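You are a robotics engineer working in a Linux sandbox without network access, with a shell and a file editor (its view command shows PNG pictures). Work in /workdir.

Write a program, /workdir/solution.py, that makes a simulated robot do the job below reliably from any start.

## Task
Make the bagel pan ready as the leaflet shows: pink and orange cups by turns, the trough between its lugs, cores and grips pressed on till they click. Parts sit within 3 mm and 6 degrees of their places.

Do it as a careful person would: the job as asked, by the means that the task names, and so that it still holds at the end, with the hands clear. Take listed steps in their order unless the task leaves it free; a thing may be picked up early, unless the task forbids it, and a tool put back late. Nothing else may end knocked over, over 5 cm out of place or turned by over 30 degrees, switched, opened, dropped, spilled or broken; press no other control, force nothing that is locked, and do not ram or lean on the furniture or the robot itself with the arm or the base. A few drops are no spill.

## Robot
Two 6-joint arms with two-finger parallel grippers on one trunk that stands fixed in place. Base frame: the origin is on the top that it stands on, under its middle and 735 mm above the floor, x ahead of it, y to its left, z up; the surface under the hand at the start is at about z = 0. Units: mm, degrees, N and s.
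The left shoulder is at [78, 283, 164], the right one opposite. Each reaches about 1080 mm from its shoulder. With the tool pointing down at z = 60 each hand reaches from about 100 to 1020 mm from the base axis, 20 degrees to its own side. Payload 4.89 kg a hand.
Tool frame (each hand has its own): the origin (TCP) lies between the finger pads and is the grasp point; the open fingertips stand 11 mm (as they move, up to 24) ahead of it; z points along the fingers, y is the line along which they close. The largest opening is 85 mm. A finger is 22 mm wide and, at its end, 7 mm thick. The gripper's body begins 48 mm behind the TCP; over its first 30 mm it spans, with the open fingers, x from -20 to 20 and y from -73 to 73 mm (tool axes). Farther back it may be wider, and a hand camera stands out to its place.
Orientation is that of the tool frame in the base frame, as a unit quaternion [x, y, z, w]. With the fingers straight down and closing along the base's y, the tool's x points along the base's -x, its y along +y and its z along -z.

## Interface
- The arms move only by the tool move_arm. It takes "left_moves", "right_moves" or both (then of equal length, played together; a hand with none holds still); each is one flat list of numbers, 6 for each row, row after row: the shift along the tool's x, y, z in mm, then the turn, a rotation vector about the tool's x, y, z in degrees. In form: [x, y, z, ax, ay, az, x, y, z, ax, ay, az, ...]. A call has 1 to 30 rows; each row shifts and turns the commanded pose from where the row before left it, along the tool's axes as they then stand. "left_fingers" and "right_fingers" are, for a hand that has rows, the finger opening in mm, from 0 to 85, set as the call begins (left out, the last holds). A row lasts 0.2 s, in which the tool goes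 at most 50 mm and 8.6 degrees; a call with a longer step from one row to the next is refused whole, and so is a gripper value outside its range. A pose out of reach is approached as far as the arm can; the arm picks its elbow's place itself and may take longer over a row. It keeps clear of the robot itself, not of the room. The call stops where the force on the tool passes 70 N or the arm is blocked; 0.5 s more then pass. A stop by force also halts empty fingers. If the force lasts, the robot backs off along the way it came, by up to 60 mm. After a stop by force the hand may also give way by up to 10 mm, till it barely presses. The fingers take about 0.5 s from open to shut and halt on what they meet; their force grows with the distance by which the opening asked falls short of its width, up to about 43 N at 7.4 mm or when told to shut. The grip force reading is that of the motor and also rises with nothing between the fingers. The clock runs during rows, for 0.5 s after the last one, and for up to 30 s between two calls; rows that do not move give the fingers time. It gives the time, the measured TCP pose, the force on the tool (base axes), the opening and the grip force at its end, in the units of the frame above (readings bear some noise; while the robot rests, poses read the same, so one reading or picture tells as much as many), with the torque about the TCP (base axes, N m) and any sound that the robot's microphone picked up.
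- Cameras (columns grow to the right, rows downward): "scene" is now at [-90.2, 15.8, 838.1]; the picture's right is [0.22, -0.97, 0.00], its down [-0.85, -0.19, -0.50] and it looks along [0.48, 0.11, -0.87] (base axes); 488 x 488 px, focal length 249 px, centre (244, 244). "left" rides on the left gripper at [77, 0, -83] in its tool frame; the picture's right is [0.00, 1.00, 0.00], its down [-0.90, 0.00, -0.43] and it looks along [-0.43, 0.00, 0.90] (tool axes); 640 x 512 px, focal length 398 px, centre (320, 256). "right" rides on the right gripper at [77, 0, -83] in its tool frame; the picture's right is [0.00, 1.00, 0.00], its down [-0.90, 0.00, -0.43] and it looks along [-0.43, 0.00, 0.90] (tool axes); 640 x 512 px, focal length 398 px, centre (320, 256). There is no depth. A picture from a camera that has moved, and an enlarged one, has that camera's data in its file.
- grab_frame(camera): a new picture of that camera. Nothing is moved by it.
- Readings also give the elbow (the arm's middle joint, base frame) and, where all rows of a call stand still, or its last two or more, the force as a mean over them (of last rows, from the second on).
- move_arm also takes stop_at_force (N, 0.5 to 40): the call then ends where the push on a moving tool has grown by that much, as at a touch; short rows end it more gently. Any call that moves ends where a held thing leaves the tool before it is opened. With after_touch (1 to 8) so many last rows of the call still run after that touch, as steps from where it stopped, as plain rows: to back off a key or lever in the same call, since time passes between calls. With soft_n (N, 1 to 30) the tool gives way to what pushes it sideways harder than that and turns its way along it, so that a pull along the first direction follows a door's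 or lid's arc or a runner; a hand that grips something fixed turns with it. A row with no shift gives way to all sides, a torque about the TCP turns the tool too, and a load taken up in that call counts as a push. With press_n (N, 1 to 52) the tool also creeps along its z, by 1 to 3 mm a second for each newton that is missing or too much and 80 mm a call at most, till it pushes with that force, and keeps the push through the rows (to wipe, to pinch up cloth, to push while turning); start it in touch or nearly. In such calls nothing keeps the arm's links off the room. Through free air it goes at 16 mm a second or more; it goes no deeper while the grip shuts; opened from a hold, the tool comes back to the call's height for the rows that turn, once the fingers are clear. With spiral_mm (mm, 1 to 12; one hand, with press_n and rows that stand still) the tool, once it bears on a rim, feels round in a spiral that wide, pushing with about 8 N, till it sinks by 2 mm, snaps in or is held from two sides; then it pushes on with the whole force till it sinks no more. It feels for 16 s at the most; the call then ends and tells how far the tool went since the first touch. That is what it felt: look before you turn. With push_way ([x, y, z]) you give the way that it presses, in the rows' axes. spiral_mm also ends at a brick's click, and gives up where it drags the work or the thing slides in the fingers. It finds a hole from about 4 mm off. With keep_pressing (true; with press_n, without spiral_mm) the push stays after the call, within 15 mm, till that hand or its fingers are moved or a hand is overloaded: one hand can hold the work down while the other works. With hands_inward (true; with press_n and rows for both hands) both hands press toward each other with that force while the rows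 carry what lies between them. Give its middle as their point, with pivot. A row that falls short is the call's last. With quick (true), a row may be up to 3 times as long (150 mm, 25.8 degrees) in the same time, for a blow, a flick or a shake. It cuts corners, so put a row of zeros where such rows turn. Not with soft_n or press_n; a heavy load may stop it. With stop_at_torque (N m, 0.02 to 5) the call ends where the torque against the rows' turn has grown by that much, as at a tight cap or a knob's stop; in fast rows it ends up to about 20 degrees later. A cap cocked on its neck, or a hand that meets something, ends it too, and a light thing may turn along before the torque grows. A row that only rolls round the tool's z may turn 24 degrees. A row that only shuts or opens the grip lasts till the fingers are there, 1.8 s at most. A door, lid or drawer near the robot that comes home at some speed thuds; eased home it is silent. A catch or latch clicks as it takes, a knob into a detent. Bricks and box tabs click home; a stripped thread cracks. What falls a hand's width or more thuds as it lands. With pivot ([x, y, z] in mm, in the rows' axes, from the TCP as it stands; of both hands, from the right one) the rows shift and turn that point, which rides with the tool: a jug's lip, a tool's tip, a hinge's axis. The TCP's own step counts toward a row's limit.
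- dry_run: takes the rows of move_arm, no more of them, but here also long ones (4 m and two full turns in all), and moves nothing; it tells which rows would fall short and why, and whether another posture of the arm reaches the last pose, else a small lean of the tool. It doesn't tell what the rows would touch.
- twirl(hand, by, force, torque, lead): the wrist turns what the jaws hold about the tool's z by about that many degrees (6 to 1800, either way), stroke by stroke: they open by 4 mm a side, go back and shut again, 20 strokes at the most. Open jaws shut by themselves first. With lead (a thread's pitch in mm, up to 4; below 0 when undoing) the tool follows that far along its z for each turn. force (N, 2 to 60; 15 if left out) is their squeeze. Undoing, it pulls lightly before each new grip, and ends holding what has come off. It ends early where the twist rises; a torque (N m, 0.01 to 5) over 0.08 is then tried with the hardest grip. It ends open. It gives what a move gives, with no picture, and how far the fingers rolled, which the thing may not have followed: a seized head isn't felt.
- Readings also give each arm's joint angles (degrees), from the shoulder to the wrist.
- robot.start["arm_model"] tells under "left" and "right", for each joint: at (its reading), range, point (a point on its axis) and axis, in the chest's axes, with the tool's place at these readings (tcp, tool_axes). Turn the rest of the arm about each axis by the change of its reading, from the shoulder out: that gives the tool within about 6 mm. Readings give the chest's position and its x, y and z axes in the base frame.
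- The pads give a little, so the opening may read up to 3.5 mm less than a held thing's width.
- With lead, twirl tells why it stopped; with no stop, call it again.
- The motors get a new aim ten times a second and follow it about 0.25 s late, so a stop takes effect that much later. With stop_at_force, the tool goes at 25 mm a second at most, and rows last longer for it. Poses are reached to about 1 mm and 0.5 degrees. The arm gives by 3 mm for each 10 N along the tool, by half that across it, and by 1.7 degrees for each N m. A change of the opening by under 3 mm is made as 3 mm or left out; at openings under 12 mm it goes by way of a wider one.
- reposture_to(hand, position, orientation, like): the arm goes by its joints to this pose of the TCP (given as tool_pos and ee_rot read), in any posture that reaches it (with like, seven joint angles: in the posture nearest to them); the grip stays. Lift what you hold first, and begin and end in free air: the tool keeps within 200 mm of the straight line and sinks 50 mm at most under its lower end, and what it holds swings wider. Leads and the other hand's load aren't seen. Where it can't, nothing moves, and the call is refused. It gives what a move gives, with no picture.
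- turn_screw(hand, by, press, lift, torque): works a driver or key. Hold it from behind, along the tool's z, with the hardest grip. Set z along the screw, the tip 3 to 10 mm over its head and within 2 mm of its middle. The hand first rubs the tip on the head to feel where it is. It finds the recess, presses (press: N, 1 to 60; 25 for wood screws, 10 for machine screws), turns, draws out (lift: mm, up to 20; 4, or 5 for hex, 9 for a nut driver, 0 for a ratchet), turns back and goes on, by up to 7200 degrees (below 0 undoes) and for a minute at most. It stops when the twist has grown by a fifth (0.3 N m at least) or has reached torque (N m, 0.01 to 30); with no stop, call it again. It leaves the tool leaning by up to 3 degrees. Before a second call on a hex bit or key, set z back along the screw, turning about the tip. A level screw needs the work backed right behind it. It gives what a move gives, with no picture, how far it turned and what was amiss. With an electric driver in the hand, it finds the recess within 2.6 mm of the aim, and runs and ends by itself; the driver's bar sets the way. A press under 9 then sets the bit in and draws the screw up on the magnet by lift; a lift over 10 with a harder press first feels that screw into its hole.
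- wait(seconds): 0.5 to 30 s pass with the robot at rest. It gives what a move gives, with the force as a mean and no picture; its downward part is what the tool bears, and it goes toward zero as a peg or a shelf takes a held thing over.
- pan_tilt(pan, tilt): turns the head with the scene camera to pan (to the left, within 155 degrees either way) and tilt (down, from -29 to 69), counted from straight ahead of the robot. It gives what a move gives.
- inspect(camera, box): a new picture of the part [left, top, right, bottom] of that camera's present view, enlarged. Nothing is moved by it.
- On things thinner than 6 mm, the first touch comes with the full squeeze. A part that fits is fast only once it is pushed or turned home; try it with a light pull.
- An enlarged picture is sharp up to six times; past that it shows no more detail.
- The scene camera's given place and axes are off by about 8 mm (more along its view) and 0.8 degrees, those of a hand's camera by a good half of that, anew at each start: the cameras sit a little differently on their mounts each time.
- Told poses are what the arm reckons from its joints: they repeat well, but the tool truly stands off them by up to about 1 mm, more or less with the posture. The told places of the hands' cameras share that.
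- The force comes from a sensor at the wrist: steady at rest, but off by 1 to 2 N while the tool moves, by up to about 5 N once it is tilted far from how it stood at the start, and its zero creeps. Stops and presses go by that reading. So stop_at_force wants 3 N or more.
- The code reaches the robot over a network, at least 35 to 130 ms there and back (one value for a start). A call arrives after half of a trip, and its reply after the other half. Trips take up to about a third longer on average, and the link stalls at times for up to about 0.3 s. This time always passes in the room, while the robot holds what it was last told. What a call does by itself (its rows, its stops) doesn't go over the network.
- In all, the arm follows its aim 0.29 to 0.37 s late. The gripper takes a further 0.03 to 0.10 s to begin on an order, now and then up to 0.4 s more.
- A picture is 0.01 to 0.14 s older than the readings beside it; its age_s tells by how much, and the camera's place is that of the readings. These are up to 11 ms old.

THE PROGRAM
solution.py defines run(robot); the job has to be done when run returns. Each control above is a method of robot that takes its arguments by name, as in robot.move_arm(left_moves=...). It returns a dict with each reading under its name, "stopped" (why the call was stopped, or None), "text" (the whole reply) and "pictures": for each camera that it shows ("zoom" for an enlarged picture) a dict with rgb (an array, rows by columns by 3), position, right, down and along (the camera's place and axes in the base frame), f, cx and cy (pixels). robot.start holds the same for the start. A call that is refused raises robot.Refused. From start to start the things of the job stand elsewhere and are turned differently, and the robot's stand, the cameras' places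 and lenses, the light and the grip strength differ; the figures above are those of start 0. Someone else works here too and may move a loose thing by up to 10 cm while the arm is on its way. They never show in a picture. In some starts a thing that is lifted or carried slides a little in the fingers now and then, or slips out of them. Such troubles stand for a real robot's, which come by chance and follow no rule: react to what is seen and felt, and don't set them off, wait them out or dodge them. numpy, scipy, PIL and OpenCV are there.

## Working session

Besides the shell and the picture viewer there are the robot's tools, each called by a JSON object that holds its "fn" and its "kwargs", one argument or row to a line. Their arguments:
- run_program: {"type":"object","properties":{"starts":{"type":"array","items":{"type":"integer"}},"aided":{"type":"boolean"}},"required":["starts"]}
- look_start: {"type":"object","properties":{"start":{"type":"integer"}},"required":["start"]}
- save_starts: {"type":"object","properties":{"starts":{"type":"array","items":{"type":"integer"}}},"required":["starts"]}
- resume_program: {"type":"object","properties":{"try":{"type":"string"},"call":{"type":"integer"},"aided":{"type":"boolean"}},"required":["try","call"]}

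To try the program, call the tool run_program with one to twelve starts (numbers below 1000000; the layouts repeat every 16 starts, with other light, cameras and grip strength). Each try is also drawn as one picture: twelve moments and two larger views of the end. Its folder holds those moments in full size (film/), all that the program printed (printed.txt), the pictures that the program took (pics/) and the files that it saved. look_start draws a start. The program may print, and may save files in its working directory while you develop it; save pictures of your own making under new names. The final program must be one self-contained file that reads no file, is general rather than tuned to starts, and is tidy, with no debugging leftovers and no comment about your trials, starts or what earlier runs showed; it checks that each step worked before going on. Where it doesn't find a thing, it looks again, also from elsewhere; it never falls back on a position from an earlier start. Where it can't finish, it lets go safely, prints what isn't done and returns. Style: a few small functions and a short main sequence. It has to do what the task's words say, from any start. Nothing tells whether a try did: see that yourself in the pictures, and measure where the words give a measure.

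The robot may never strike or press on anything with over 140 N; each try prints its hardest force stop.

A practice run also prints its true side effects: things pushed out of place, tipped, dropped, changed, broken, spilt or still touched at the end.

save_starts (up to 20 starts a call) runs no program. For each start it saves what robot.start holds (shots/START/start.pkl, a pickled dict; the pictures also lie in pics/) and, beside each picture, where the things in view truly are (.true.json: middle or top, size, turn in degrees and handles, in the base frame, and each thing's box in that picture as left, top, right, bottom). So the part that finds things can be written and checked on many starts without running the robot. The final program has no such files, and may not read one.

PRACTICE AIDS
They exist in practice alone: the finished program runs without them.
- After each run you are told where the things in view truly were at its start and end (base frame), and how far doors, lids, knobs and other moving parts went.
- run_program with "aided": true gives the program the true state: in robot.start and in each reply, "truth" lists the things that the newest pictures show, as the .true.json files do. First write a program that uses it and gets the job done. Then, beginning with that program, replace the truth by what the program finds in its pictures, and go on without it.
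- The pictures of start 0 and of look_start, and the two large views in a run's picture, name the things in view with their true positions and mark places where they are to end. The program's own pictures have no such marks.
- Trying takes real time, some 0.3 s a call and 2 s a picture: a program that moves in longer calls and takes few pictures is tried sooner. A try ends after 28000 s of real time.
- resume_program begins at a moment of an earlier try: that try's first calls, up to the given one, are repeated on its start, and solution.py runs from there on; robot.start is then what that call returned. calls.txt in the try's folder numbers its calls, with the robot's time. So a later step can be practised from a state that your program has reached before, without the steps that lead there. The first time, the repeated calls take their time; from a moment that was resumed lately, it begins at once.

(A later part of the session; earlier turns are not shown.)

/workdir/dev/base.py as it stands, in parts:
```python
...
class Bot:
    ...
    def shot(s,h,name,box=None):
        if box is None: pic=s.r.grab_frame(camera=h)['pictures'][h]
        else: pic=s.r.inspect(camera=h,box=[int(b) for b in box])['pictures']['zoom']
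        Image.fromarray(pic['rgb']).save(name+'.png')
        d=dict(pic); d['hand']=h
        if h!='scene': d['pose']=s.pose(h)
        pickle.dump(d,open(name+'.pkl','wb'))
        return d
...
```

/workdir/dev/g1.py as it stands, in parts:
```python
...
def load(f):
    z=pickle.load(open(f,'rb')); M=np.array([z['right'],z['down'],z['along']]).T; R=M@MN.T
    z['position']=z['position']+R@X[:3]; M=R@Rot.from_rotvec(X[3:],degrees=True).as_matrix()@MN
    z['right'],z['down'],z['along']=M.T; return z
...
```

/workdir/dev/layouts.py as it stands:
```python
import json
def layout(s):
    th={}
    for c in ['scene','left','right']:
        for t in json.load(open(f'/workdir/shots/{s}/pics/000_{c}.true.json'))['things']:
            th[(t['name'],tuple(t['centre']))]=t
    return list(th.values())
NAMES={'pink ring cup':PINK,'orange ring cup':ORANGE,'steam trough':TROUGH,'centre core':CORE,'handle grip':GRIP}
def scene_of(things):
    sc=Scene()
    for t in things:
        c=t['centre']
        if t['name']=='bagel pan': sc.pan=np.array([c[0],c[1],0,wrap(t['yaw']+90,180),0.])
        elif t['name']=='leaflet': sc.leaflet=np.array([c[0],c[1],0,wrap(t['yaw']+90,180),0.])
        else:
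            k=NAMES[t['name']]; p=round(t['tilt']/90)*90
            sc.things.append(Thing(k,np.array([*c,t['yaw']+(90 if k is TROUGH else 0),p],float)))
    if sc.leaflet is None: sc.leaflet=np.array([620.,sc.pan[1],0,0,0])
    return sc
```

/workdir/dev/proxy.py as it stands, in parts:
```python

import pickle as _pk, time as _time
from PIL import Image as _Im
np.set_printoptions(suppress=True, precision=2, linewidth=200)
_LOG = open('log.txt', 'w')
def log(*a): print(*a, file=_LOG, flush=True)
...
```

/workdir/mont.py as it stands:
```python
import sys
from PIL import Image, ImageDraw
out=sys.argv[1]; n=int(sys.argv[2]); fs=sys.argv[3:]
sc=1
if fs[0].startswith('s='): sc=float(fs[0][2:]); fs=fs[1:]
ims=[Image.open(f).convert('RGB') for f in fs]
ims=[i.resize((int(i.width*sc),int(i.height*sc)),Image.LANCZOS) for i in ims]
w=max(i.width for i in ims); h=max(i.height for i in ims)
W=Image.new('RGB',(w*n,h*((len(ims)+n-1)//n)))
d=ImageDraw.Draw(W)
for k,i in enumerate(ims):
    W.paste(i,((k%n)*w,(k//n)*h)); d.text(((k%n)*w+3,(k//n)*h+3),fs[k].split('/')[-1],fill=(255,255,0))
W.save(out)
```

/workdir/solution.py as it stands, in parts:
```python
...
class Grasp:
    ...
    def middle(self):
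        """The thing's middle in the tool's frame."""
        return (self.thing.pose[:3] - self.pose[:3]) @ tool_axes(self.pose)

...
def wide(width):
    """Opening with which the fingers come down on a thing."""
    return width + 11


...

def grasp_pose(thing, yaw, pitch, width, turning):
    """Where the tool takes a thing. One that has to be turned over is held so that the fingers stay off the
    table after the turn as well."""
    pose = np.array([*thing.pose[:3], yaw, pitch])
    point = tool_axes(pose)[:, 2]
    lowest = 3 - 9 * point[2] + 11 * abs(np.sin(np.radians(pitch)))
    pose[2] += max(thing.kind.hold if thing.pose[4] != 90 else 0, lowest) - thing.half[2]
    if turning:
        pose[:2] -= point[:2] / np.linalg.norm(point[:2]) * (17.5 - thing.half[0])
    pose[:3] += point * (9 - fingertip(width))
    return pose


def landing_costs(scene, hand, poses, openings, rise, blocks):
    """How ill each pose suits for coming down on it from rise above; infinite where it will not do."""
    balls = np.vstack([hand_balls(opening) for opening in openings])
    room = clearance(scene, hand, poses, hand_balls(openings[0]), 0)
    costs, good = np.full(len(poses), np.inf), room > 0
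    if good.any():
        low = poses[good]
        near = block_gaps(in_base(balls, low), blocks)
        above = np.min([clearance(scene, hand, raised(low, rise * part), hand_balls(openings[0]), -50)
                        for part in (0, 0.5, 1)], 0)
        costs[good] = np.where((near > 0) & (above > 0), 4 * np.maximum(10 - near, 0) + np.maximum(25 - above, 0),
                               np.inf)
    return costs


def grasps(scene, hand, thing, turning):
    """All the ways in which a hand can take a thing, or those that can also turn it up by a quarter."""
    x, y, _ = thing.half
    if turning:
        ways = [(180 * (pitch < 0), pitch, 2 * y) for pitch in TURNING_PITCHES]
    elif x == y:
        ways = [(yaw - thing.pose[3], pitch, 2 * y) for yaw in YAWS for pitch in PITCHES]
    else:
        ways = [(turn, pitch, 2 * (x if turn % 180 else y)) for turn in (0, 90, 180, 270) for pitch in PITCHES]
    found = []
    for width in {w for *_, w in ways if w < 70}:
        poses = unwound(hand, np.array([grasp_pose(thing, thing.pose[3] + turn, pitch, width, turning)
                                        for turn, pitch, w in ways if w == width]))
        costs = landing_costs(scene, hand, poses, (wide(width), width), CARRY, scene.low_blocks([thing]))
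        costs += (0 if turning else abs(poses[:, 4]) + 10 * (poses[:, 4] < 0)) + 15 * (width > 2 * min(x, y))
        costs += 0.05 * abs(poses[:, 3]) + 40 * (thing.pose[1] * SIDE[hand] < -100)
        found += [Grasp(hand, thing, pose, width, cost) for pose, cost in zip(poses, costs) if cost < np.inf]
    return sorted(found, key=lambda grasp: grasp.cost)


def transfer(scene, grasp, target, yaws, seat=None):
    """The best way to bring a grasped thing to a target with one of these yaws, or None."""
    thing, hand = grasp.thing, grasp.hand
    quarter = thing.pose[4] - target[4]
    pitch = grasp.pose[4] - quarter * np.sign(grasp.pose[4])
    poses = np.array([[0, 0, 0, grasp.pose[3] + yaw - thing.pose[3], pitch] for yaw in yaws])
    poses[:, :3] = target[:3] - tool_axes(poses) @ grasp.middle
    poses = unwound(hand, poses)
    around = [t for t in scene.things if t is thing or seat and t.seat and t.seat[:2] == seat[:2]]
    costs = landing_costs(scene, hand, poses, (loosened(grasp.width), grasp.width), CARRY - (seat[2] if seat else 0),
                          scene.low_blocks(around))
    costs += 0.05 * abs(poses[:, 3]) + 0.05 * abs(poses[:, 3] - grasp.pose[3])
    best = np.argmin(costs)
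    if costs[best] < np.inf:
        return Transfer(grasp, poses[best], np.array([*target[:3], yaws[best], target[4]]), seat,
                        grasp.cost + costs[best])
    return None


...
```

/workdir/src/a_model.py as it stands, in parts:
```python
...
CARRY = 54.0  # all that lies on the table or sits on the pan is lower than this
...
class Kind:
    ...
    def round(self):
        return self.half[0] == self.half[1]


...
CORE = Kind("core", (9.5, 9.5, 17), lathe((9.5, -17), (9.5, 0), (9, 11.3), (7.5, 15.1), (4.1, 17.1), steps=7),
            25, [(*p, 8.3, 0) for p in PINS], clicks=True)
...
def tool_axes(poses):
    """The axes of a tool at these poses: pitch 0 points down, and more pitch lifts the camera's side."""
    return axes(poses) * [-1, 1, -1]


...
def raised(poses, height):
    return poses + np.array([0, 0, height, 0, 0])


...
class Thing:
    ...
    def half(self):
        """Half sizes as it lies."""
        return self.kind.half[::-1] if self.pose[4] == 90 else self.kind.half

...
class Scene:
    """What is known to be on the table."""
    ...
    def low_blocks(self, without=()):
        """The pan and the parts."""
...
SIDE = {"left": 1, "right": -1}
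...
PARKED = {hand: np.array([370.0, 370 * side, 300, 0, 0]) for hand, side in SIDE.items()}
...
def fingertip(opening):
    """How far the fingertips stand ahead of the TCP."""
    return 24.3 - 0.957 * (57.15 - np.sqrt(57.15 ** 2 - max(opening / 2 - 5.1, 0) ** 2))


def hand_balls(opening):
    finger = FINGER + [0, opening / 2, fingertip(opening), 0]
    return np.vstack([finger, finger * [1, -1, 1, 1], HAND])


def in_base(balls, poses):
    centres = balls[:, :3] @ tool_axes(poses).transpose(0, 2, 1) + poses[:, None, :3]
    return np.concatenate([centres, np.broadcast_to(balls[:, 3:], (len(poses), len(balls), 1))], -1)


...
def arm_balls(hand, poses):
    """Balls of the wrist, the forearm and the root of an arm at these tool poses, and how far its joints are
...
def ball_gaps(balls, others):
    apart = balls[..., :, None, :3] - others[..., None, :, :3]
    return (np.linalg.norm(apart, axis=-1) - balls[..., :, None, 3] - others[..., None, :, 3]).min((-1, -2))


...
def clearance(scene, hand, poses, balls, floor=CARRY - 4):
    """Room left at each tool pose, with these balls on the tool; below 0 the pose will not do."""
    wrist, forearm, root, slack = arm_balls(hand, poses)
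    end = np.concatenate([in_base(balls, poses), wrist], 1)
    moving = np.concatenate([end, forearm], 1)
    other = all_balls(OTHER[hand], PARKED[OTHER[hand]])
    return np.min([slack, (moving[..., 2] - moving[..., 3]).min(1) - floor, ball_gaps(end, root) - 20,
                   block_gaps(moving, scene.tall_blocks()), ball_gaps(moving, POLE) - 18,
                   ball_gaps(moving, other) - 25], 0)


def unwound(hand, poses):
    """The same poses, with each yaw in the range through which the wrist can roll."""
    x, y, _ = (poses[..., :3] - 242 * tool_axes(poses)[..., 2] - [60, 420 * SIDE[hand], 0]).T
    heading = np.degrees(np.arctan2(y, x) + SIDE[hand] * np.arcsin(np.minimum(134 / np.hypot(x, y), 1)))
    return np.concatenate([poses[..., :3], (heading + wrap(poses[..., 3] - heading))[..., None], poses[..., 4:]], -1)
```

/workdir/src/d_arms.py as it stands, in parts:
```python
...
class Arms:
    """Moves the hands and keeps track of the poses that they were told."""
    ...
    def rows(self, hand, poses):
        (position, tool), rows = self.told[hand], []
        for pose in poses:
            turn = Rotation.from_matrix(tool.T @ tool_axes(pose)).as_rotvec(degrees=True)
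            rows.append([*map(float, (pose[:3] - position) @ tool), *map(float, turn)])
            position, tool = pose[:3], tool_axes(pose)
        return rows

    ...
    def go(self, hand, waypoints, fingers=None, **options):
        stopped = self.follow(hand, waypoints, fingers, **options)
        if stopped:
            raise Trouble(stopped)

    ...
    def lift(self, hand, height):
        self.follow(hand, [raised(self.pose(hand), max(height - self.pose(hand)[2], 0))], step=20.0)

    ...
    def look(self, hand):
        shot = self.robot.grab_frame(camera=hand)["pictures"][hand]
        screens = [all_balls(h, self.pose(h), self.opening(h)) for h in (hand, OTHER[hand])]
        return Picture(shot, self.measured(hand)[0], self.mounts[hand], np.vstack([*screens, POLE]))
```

{"fn": "run_program", "kwargs": {
  "starts": [18,29,30,31],
  "aided": true
}}

```text
start 18: the program ran to its end; ended at 65 s after 54 calls; force stops 0; side effects: none; picture: runs/013_start18/film.png
truly, at the start (base frame, mm): bagel pan middle [235.0, 30.0, 20.0], turned 12.0 degrees; pink ring cup middle [180.0, 229.0, 12.0], turned -83.0 degrees; orange ring cup middle [328.0, 239.0, 12.0], turned -94.0 degrees; pink ring cup middle [358.0, 345.0, 12.0], turned -87.0 degrees; orange ring cup middle [241.0, 367.0, 12.0], turned -101.0 degrees; pink ring cup middle [437.0, 224.0, 12.0], turned -85.0 degrees; orange ring cup middle [525.0, 277.0, 12.0], turned -104.0 degrees; steam trough middle [379.0, -269.0, 12.0], turned -90.0 degrees; centre core middle [260.0, -237.0, 17.0], turned -88.0 degrees; centre core middle [243.0, -200.0, 17.0], turned -112.0 degrees; centre core middle [201.0, -223.0, 17.0], turned -120.0 degrees; handle grip middle [440.0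, -208.0, 9.0], turned 161.0 degrees; handle grip middle [536.0, -299.0, 13.0], turned -91.0 degrees; leaflet middle [588.0, 0.0, 133.0], turned -90.0 degrees
truly, at the end (base frame, mm): bagel pan middle [235.0, 30.0, 20.0], turned 12.0 degrees; pink ring cup middle [180.0, 229.0, 12.0], turned -83.0 degrees; orange ring cup middle [328.0, 239.0, 12.0], turned -94.0 degrees; pink ring cup middle [358.0, 345.0, 12.0], turned -87.0 degrees; orange ring cup middle [241.0, 367.0, 12.0], turned -101.0 degrees; pink ring cup middle [437.0, 224.0, 12.0], turned -85.0 degrees; orange ring cup middle [525.0, 277.0, 12.0], turned -104.0 degrees; steam trough middle [379.0, -269.0, 12.0], turned -90.0 degrees; centre core middle [260.0, -237.0, 17.0], turned -88.0 degrees; centre core middle [112.0, -306.0, 10.0], turned 31.0 degrees; centre core middle [243.0, -200.0, 17.0], turned -112.0 degrees; centre core middle [287.0, -152.0, 17.0], turned -106.0 degrees; centre core middle [201.0, -223.0, 17.0], turned -120.0 degrees; handle grip middle [440.0, -208.0, 9.0], turned 161.0 degrees; handle grip middle [536.0, -299.0, 13.0], turned -91.0 degrees; leaflet middle [588.0, 0.0, 133.0], turned -90.0 degrees

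start 29: the program ran to its end; ended at 67 s after 54 calls; force stops 0; side effects: none; picture: runs/013_start29/film.png
truly, at the start (base frame, mm): bagel pan middle [322.0, 104.0, 20.0], turned 54.0 degrees; orange ring cup middle [345.0, 342.0, 12.0], turned -94.0 degrees; pink ring cup middle [390.0, 442.0, 12.0], turned -82.0 degrees; pink ring cup middle [467.0, 336.0, 12.0], turned -88.0 degrees; orange ring cup middle [579.0, 430.0, 12.0], turned -123.0 degrees; steam trough middle [416.0, -164.0, 12.0], turned -110.0 degrees; centre core middle [247.0, -164.0, 10.0], turned 12.0 degrees; handle grip middle [501.0, -155.0, 13.0], turned -99.0 degrees; handle grip middle [444.0, -272.0, 13.0], turned -111.0 degrees; leaflet middle [634.0, 108.0, 133.0], turned -94.0 degrees
truly, at the end (base frame, mm): bagel pan middle [322.0, 104.0, 20.0], turned 54.0 degrees; pink ring cup middle [227.0, 332.0, 12.0], turned -91.0 degrees; orange ring cup middle [345.0, 342.0, 12.0], turned -94.0 degrees; pink ring cup middle [390.0, 442.0, 12.0], turned -82.0 degrees; orange ring cup middle [214.0, 450.0, 12.0], turned -66.0 degrees; pink ring cup middle [467.0, 336.0, 12.0], turned -88.0 degrees; orange ring cup middle [579.0, 430.0, 12.0], turned -123.0 degrees; steam trough middle [416.0, -164.0, 12.0], turned -110.0 degrees; centre core middle [352.0, -115.0, 17.0], turned -71.0 degrees; centre core middle [247.0, -164.0, 10.0], turned 12.0 degrees; handle grip middle [501.0, -155.0, 13.0], turned -99.0 degrees; handle grip middle [444.0, -272.0, 13.0], turned -111.0 degrees; leaflet middle [634.0, 108.0, 133.0], turned -94.0 degrees

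start 30: the program ran to its end; ended at 65 s after 54 calls; force stops 0; side effects: none; picture: runs/013_start30/film.png
truly, at the start (base frame, mm): bagel pan middle [330.0, -56.0, 20.0], turned -124.0 degrees; pink ring cup middle [275.0, 175.0, 12.0], turned -93.0 degrees; orange ring cup middle [356.0, 173.0, 12.0], turned 91.0 degrees; pink ring cup middle [406.0, 304.0, 12.0], turned -83.0 degrees; orange ring cup middle [184.0, 223.0, 12.0], turned -109.0 degrees; pink ring cup middle [467.0, 187.0, 12.0], turned -83.0 degrees; orange ring cup middle [550.0, 293.0, 12.0], turned -120.0 degrees; steam trough middle [420.0, -344.0, 12.0], turned -92.0 degrees; handle grip middle [499.0, -284.0, 13.0], turned -95.0 degrees; handle grip middle [502.0, -380.0, 9.0], turned -146.0 degrees; leaflet middle [623.0, -21.0, 133.0], turned -91.0 degrees
truly, at the end (base frame, mm): bagel pan middle [330.0, -56.0, 20.0], turned -124.0 degrees; pink ring cup middle [275.0, 175.0, 12.0], turned -93.0 degrees; orange ring cup middle [356.0, 173.0, 12.0], turned 91.0 degrees; pink ring cup middle [406.0, 304.0, 12.0], turned -83.0 degrees; orange ring cup middle [184.0, 223.0, 12.0], turned -109.0 degrees; pink ring cup middle [467.0, 187.0, 12.0], turned -83.0 degrees; orange ring cup middle [550.0, 293.0, 12.0], turned -120.0 degrees; steam trough middle [420.0, -344.0, 12.0], turned -92.0 degrees; centre core middle [270.0, -275.0, 17.0], turned -121.0 degrees; centre core middle [313.0, -274.0, 17.0], turned -56.0 degrees; handle grip middle [499.0, -284.0, 13.0], turned -95.0 degrees; handle grip middle [502.0, -380.0, 9.0], turned -146.0 degrees; leaflet middle [623.0, -21.0, 133.0], turned -91.0 degrees

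start 31: the program ran to its end; ended at 70 s after 54 calls; force stops 0; side effects: none; picture: runs/013_start31/film.png
truly, at the start (base frame, mm): bagel pan middle [380.0, -27.0, 20.0], turned -92.0 degrees; pink ring cup middle [183.0, 88.0, 12.0], turned -88.0 degrees; orange ring cup middle [352.0, 177.0, 12.0], turned -90.0 degrees; pink ring cup middle [407.0, 309.0, 12.0], turned -95.0 degrees; orange ring cup middle [263.0, 317.0, 12.0], turned -120.0 degrees; pink ring cup middle [448.0, 181.0, 12.0], turned -88.0 degrees; orange ring cup middle [509.0, 278.0, 12.0], turned -95.0 degrees; steam trough middle [403.0, -355.0, 12.0], turned -93.0 degrees; centre core middle [412.0, -236.0, 10.0], turned -89.0 degrees; centre core middle [256.0, -352.0, 10.0], turned -11.0 degrees; centre core middle [448.0, -232.0, 17.0], turned -79.0 degrees; handle grip middle [483.0, -280.0, 13.0], turned -98.0 degrees; handle grip middle [579.0, -323.0, 9.0], turned -89.0 degrees; leaflet middle [621.0, -11.0, 133.0], turned -94.0 degrees
truly, at the end (base frame, mm): bagel pan middle [380.0, -27.0, 20.0], turned -92.0 degrees; pink ring cup middle [183.0, 88.0, 12.0], turned -88.0 degrees; orange ring cup middle [352.0, 177.0, 12.0], turned -90.0 degrees; pink ring cup middle [407.0, 309.0, 12.0], turned -95.0 degrees; orange ring cup middle [263.0, 317.0, 12.0], turned -120.0 degrees; pink ring cup middle [448.0, 181.0, 12.0], turned -88.0 degrees; orange ring cup middle [509.0, 278.0, 12.0], turned -95.0 degrees; steam trough middle [403.0, -355.0, 12.0], turned -93.0 degrees; centre core middle [412.0, -236.0, 10.0], turned -89.0 degrees; centre core middle [292.0, -213.0, 17.0], turned -89.0 degrees; centre core middle [256.0, -352.0, 10.0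], turned -11.0 degrees; centre core middle [339.0, -214.0, 17.0], turned -97.0 degrees; centre core middle [448.0, -232.0, 17.0], turned -79.0 degrees; handle grip middle [483.0, -280.0, 13.0], turned -98.0 degrees; handle grip middle [579.0, -323.0, 9.0], turned -89.0 degrees; leaflet middle [621.0, -11.0, 133.0], turned -94.0 degrees
```

```bash
cd /workdir; cat > dev/mktruth.py <<'E'
import glob,pickle,json,numpy as np
L={}
for d in sorted(glob.glob('runs/01[123]_start*')):
    s=int(d.split('start')[1])%16; th=L.setdefault(s,[])
    src=[t for f in glob.glob(d+'/p*.pkl') for t in pickle.load(open(f,'rb'))['truth']]+[t for c in ['scene','left','right'] for t in json.load(open(f'shots/{s}/pics/000_{c}.true.json'))['things']]
    for t in src:
        if not any(u['name']==t['name'] and np.linalg.norm(np.subtract(u['centre'],t['centre']))<5 for u in th): th.append(t)
pickle.dump(L,open('dev/layouts.pkl','wb'))
for s in sorted(L): print(s,len(L[s]),[(t['centre'][:2],t['yaw'] if t['tilt'] else '^',round(np.hypot(t['centre'][0]-60,abs(t['centre'][1])-420))) for t in L[s] if np.hypot(t['centre'][0]-60,abs(t['centre'][1])-420)<175])
E
python dev/mktruth.py; python - <<'E'
s=open('/workdir/dev/layouts.py').read()
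s="import pickle\ndef layout(s): return pickle.load(open('/workdir/dev/layouts.pkl','rb'))[s%16]\n"+s[s.index('NAMES='):]
open('/workdir/dev/layouts.py','w').write(s)
E
python dev/t_plan.py 0 1 2 3 4 5 6 7 8 9 10 11 12 13 14 15 2>&1 | awk '/start|FAIL|SHIFT/ || /cost [0-9]+\/(9|1[0-9])[0-9]/'
```

```text
0 17 [([205.0, 333.0], '^', 169)]
1 17 []
2 17 [([112.0, -306.0], 31.0, 125)]
3 17 [([57.0, 247.0], '^', 173), ([153.0, 329.0], '^', 130), ([86.0, -287.0], 33.0, 136), ([0.0, -317.0], -144.0, 119)]
4 17 []
5 17 [([154.0, -371.0], '^', 106), ([225.0, -429.0], '^', 165)]
6 17 [([152.0, 308.0], '^', 145), ([196.0, 405.0], '^', 137)]
7 17 [([176.0, 315.0], '^', 156)]
8 17 [([170.0, -303.0], '^', 161)]
9 17 [([228.0, 460.0], '^', 173)]
10 17 []
11 17 [([190.0, 305.0], '^', 174), ([53.0, -273.0], '^', 147), ([126.0, -277.0], '^', 157), ([144.0, -314.0], '^', 135), ([182.0, -312.0], '^', 163), ([160.0, -393.0], 3.0, 104)]
12 17 [([191.0, 392.0], '^', 134), ([122.0, 306.0], '^', 130)]
13 17 [([214.0, 450.0], '^', 157)]
14 17 [([224.0, -359.0], '^', 175)]
15 17 []
start 0
start 1
  grip       right [ 534. -353.    9.   58.   90.] pick [-32.   0.] w26 -> [ 520. -375.] [-135.    0.] cost 2/14 r(1, 1) SHIFT 0.3s
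start 2
  grip       left  [ 370. -275.   13.  165.    0.] pick [-195.   30.] w62 -> [92. -0.] [12. 30.] cost 102/151 r(1, 1)  0.1s
start 3
  core       right [ -4. -84.  10.  80.  90.] pick [ 80. -10.] w19.0 -> [ 320. -275.] [-45. -10.] cost 47/73 r(1, 2) SHIFT 0.4s
  core       right [   0. -317.   10. -144.   90.] pick [126.  40.] w34 -> [ 170. -225.] [-0. 40.] cost 81/87 r(1, 1) SHIFT 0.2s
  grip       right [ 442. -213.   13.  -58.    0.] pick [122. -20.] w62 -> [ 243. -143.] [-88. -20.] cost 70/102 r(2, 1)  0.4s
start 4
  core       left  [ 361. -128.   10.    8.   90.] pick [-172.  -30.] w19.0 -> [ 470. -100.] [-135.   60.] cost 70/90 r(1, 2)  0.3s
start 5
  FAIL core [array([ 154., -371.,   17.,  -74.,    0.])] [(-60, 88, 8.3, 0)]
start 6
start 7
  grip       right [ 573. -194.    9.  -13.   90.] pick [77.  0.] w26 -> [ 570. -250.] [-0.  0.] cost 21/25 r(1, 1) SHIFT 0.4s
start 8
start 9
start 10
start 11
  core       right [  68. -202.   10.  -94.   90.] pick [86. 20.] w19.0 -> [ 320. -300.] [90. 20.] cost 34/38 r(2, 1) SHIFT 0.4s
  FAIL core [array([ 160., -393.,   10.,    3.,   90.])] [(-60, -88, 8.3, 0)]
  grip       right [ 415. -285.    9.   16.   90.] pick [-74.   0.] w26 -> [ 420. -350.] [-135.    0.] cost 4/14 r(1, 1) SHIFT 0.3s
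start 12
  core       right [ 131. -167.   10.  -53.   90.] pick [37. 10.] w34 -> [ 170. -150.] [90. 10.] cost 27/34 r(1, 1) SHIFT 0.3s
  core       right [ 139. -252.   10. -116.   90.] pick [64. 30.] w19.0 -> [ 170. -150.] [135.  30.] cost 33/60 r(1, 1) SHIFT 0.3s
  grip       left  [ 397. -216.   13.  -98.    0.] pick [-188.   20.] w18 -> [210. 229.] [ 2. 20.] cost 76/104 r(1, 1)  0.1s
start 13
start 14
start 15
```

```bash
cd /workdir; cat > dev/e9.py <<'E'
import re
def told_mount(shot, position):
    basis = np.array([shot["right"], shot["down"], shot["along"]])
    return np.array([*(basis @ (shot["position"] - position)), 0, 0, 0])
class Picture:
    def __init__(s, shot, position, mount, screens): s.shot, s.screens = shot, screens
def run(robot):
    scene = Scene(leaflet=np.array([592.,-27,0,0,0])); arms = Arms(robot, scene)
    for hand in SIDE: arms.lift(hand, 390)
    for hand in SIDE: arms.go(hand, [np.array([*PARKED[hand][:2], 390, 0, 0]), PARKED[hand]])
    h='right'; b=27.5
    def dry(h,poses):
        path=arms.path(h,poses,60,20)
        t=robot._r.dry_run(**{h+'_moves':sum(arms.rows(h,path),[])})['text']
        return t
    def at(r,yaw,pitch,w=19,lying=0):
        t=Thing(CORE,np.array([60+r*np.cos(np.radians(b)),-420+r*np.sin(np.radians(b)),9.5 if lying else 17,0,90*lying]))
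        return grasp_pose(t,b+yaw,pitch,w,False)
    arms.go(h,[raised(at(170,0,50),60)],30); arms.look(h)
    first=True
    for pitch in (40,50,60):
        for yaw in (-30,-15,0,15,30):
            out=[]
            for r in (115,105,95):
                t=dry(h,[at(170,yaw,pitch),at(r,yaw,pitch)])
                if 'every row' not in t and first: log(t); first=False
                m=re.findall(r'by ([\d.]+) mm',t); out.append('ok' if 'every row' in t else m[-1:] )
            p=at(105,yaw,pitch)[None]; wrist,forearm,root,slack=arm_balls(h,p); end=np.concatenate([in_base(hand_balls(30),p),wrist],1)
            G=(np.linalg.norm(end[:,:,None,:3]-root[:,None,:,:3],axis=-1)-end[:,:,None,3]-root[:,None,:,3])[0]
            log(pitch,yaw,out,'model@105 slack',slack.round(),'gap',G.min().round(),np.unravel_index(G.argmin(),G.shape),'nonfinger',G[22:].min().round(),np.unravel_index(G[22:].argmin(),G[22:].shape))
    arms.go(h,[raised(at(170,0,60),30)],30); arms.look(h)
    arms.go(h,[raised(at(200,0,50),100)],30)
    arms.go(h,[np.array([200,-200,70,57,60])],85); arms.look(h)
E
cat src/a_model.py src/b_plan.py src/d_arms.py dev/e9.py dev/proxy.py > solution.py
```

```text
(no output)
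```

{"fn": "run_program", "kwargs": {
  "starts": [31]
}}

```text
start 31: the program ran to its end; ended at 22 s after 56 calls; force stops 0; side effects: none; picture: runs/014_start31/film.png
truly, at the start (base frame, mm): bagel pan middle [380.0, -27.0, 20.0], turned -92.0 degrees; pink ring cup middle [183.0, 88.0, 12.0], turned -88.0 degrees; orange ring cup middle [352.0, 177.0, 12.0], turned -90.0 degrees; pink ring cup middle [407.0, 309.0, 12.0], turned -95.0 degrees; orange ring cup middle [263.0, 317.0, 12.0], turned -120.0 degrees; pink ring cup middle [448.0, 181.0, 12.0], turned -88.0 degrees; orange ring cup middle [509.0, 278.0, 12.0], turned -95.0 degrees; steam trough middle [403.0, -355.0, 12.0], turned -93.0 degrees; centre core middle [412.0, -236.0, 10.0], turned -89.0 degrees; centre core middle [256.0, -352.0, 10.0], turned -11.0 degrees; centre core middle [448.0, -232.0, 17.0], turned -79.0 degrees; handle grip middle [483.0, -280.0, 13.0], turned -98.0 degrees; handle grip middle [579.0, -323.0, 9.0], turned -89.0 degrees; leaflet middle [621.0, -11.0, 133.0], turned -94.0 degrees
truly, at the end (base frame, mm): bagel pan middle [380.0, -27.0, 20.0], turned -92.0 degrees; pink ring cup middle [183.0, 88.0, 12.0], turned -88.0 degrees; orange ring cup middle [352.0, 177.0, 12.0], turned -90.0 degrees; pink ring cup middle [407.0, 309.0, 12.0], turned -95.0 degrees; orange ring cup middle [263.0, 317.0, 12.0], turned -120.0 degrees; pink ring cup middle [448.0, 181.0, 12.0], turned -88.0 degrees; orange ring cup middle [509.0, 278.0, 12.0], turned -95.0 degrees; steam trough middle [403.0, -355.0, 12.0], turned -93.0 degrees; centre core middle [412.0, -236.0, 10.0], turned -89.0 degrees; centre core middle [256.0, -352.0,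 10.0], turned -11.0 degrees; handle grip middle [483.0, -280.0, 13.0], turned -98.0 degrees
```

```bash
cd /workdir; cut -c1-420 runs/014_start31/log.txt | sed 's/np.int64//g' | tail -28; python mont.py /tmp/m.png 3 s=0.9 runs/014_start31/p0*.png
```

```text
1 t1.8 left n5 {} [530.9, 181.6, 390.3] F [0.3, 0.2, -0.3] w 85.1 0.1
2 t3.8 right n6 {} [554.8, -323.6, 389.4] F [0.1, -0.2, -0.9] w 85.1 0.0
3 t6.8 left n11 {} [369.9, 370.1, 300.0] F [0.1, 0.0, 0.3] w 85.1 0.1
4 t9.3 right n9 {} [369.7, -370.3, 299.6] F [-0.1, 0.2, -0.2] w 85.1 0.1
5 t11.9 right n9 {'right_fingers': 30.0} [221.0, -336.7, 94.9] F [-2.5, -0.2, -1.4] w 29.5 0.0
6 look right [ 221.05 -336.31   94.78   27.43   50.04]
right hand would fall short: row 3 (row 3: the arm would meet the robot's body; short by 6.0 mm and 0.0 degrees; no clear posture reaches the last pose from here; it does with the tool turned by [-11.0, 0.0, 10.0] degrees about the base axes)
40 -30 [['6.0'], ['16.0'], ['26.0']] model@105 slack [14.] gap -12.0 ((26), (3)) nonfinger -12.0 ((4), (3))
40 -15 ['ok', 'ok', ['8.0']] model@105 slack [19.] gap 1.0 ((26), (3)) nonfinger 1.0 ((4), (3))
40 0 ['ok', 'ok', ['11.0']] model@105 slack [18.] gap 12.0 ((1), (0)) nonfinger 12.0 ((4), (3))
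40 15 ['ok', ['5.0'], ['16.0']] model@105 slack [13.] gap 7.0 ((1), (0)) nonfinger 22.0 ((4), (3))
40 30 ['ok', ['9.0'], ['20.0']] model@105 slack [3.] gap 3.0 ((1), (0)) nonfinger 24.0 ((4), (2))
50 -30 ['ok', 'ok', ['13.0']] model@105 slack [44.] gap 3.0 ((12), (0)) nonfinger 14.0 ((4), (3))
50 -15 ['ok', 'ok', ['9.0']] model@105 slack [50.] gap 7.0 ((12), (0)) nonfinger 26.0 ((4), (3))
50 0 ['ok', 'ok', ['11.0']] model@105 slack [50.] gap 12.0 ((1), (0)) nonfinger 35.0 ((4), (3))
50 15 ['ok', ['5.0'], ['16.0']] model@105 slack [45.] gap 7.0 ((1), (0)) nonfinger 43.0 ((4), (3))
50 30 ['ok', ['9.0'], ['20.0']] model@105 slack [35.] gap 3.0 ((1), (0)) nonfinger 45.0 ((0), (0))
60 -30 ['ok', 'ok', ['13.0']] model@105 slack [74.] gap 4.0 ((12), (0)) nonfinger 39.0 ((4), (3))
60 -15 ['ok', 'ok', ['9.0']] model@105 slack [80.] gap 8.0 ((12), (0)) nonfinger 50.0 ((4), (3))
60 0 ['ok', 'ok', ['12.0']] model@105 slack [82.] gap 13.0 ((1), (0)) nonfinger 58.0 ((4), (3))
60 15 ['ok', ['7.0'], ['18.0']] model@105 slack [77.] gap 8.0 ((1), (0)) nonfinger 62.0 ((0), (0))
60 30 ['ok', ['11.0'], ['20.0']] model@105 slack [67.] gap 4.0 ((1), (0)) nonfinger 50.0 ((0), (0))
7 t18.2 right n3 {'right_fingers': 30.0} [222.4, -335.1, 62.1] F [-2.1, 0.1, -0.8] w 29.5 0.0
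8 look right [ 222.41 -335.34   62.43   27.48   59.97]
9 t19.9 right n3 {'right_fingers': 30.0} [247.1, -322.1, 134.3] F [-1.7, 0.5, -2.2] w 30.1 0.1
10 t21.9 right n6 {'right_fingers': 85.0} [199.7, -200.0, 69.5] F [-1.7, -0.6, -1.7] w 85.1 0.1
11 look right [ 199.91 -200.     69.85   57.1    60.03]
real 18 cpu 1
```

View /tmp/m.png

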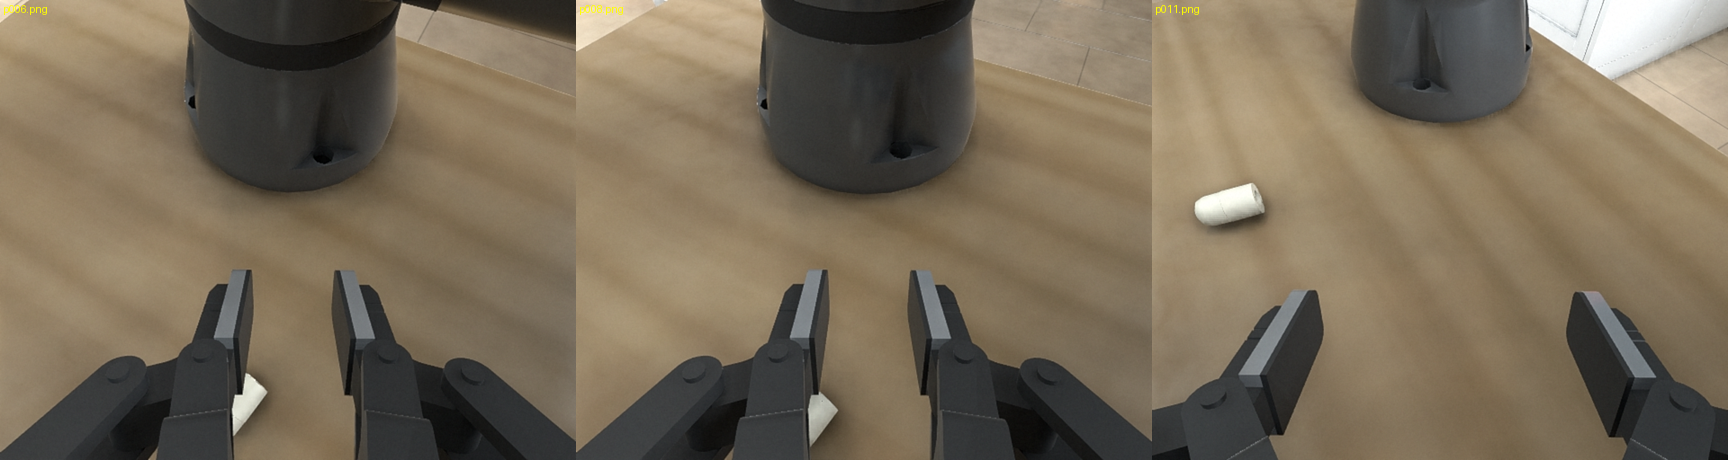

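```bash
cd /workdir; python - <<'E'
s=open('src/a_model.py').read()
s=s.replace("ball_gaps(end, root) - 20","ball_gaps(end, root) - 10")
open('src/a_model.py','w').write(s)
s=open('src/b_plan.py').read()
old=s[s.index("    found = []\n    for width in"):s.index("def transfer(")]
new='''    found = []
    for width, shy in [(w, shy) for shy in (0, 6) for w in {w for *_, w in ways if w < 70}]:
        if shy and (turning or found and min(grasp.cost for grasp in found) < 60):
            break
        poses = unwound(hand, np.array([grasp_pose(thing, thing.pose[3] + turn, pitch, width,
                                                   17.5 - x if turning else shy * (abs(pitch) >= 30))
                                        for turn, pitch, w in ways if w == width]))
        costs = landing_costs(scene, hand, poses, (wide(width), width), CARRY, scene.low_blocks([thing]))
        costs += (0 if turning else abs(poses[:, 4]) + 10 * (poses[:, 4] < 0)) + 15 * (width > 2 * min(x, y))
        costs += 0.05 * abs(poses[:, 3]) + 40 * (thing.pose[1] * SIDE[hand] < -100) + shy
        found += [Grasp(hand, thing, pose, width, cost) for pose, cost in zip(poses, costs) if cost < np.inf]
    return sorted(found, key=lambda grasp: grasp.cost)


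'''
s=s.replace(old,new)
old=s[s.index("def grasp_pose("):s.index("def landing_costs(")]
new='''def grasp_pose(thing, yaw, pitch, width, short):
    """Where the tool takes a thing; a leaning tool takes it so many mm short of its middle."""
    pose = np.array([*thing.pose[:3], yaw, pitch])
    point = tool_axes(pose)[:, 2]
    lowest = 3 - 9 * point[2] + 11 * abs(np.sin(np.radians(pitch)))
    pose[2] += max(thing.kind.hold if thing.pose[4] != 90 else 0, lowest) - thing.half[2]
    pose[:2] += short * np.sign(pitch) * np.array([np.cos(np.radians(yaw)), np.sin(np.radians(yaw))])
    pose[:3] += point * (9 - fingertip(width))
    return pose


'''
s=s.replace(old,new)
s=s.replace("4 * np.maximum(10 - near, 0) + np.maximum(25 - above, 0),\n                               np.inf)","4 * np.maximum(10 - near, 0) + np.maximum(25 - above, 0)\n                               + 4 * np.maximum(6 - above, 0), np.inf)")
open('src/b_plan.py','w').write(s)
E
python dev/t_plan.py 3 5 11 2>&1 | awk '/start|FAIL|SHIFT/ || /cost [0-9]+\/(9|1[0-9])[0-9]/'
python - <<'E'
from PIL import Image
import glob
fs=['runs/003_start0/a_tab.png','runs/003_start0/b_tab.png','runs/003_start0/d_tab.png']
ims=[Image.open(f) for f in fs]
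a=Image.open('/workdir/runs/012_start19/p019.png'); b=Image.open('/workdir/runs/012_start21/p045.png'); c=Image.open('/workdir/runs/012_start24/p028.png')
W=Image.new('RGB',(1920,1024))
for k,i in enumerate(ims): W.paste(i,(640*k,0))
for k,i in enumerate((a,b,c)): W.paste(i,(640*k,512))
W.save('/tmp/m.png')
E
```

```text
start 3
  core       right [ -4. -84.  10.  80.  90.] pick [ 80. -10.] w19.0 -> [ 320. -275.] [-45. -10.] cost 62/88 r(1, 2) SHIFT 0.5s
  core       right [   0. -317.   10. -144.   90.] pick [126.  40.] w34 -> [ 170. -225.] [-0. 40.] cost 71/77 r(1, 1) SHIFT 0.2s
  grip       right [ 442. -213.   13.  -58.    0.] pick [122. -20.] w62 -> [ 243. -143.] [-88. -20.] cost 70/102 r(3, 1)  0.5s
start 5
start 11
  core       right [  68. -202.   10.  -94.   90.] pick [86. 20.] w19.0 -> [ 320. -300.] [90. 20.] cost 34/38 r(2, 1) SHIFT 0.4s
  core       right [ 160. -393.   10.    3.   90.] pick [ 3. 50.] w19.0 -> [ 345. -375.] [ 0. 50.] cost 87/88 r(1, 1) SHIFT 0.2s
  grip       right [ 415. -285.    9.   16.   90.] pick [-74.   0.] w26 -> [ 420. -350.] [-135.    0.] cost 4/14 r(1, 1) SHIFT 0.3s
```

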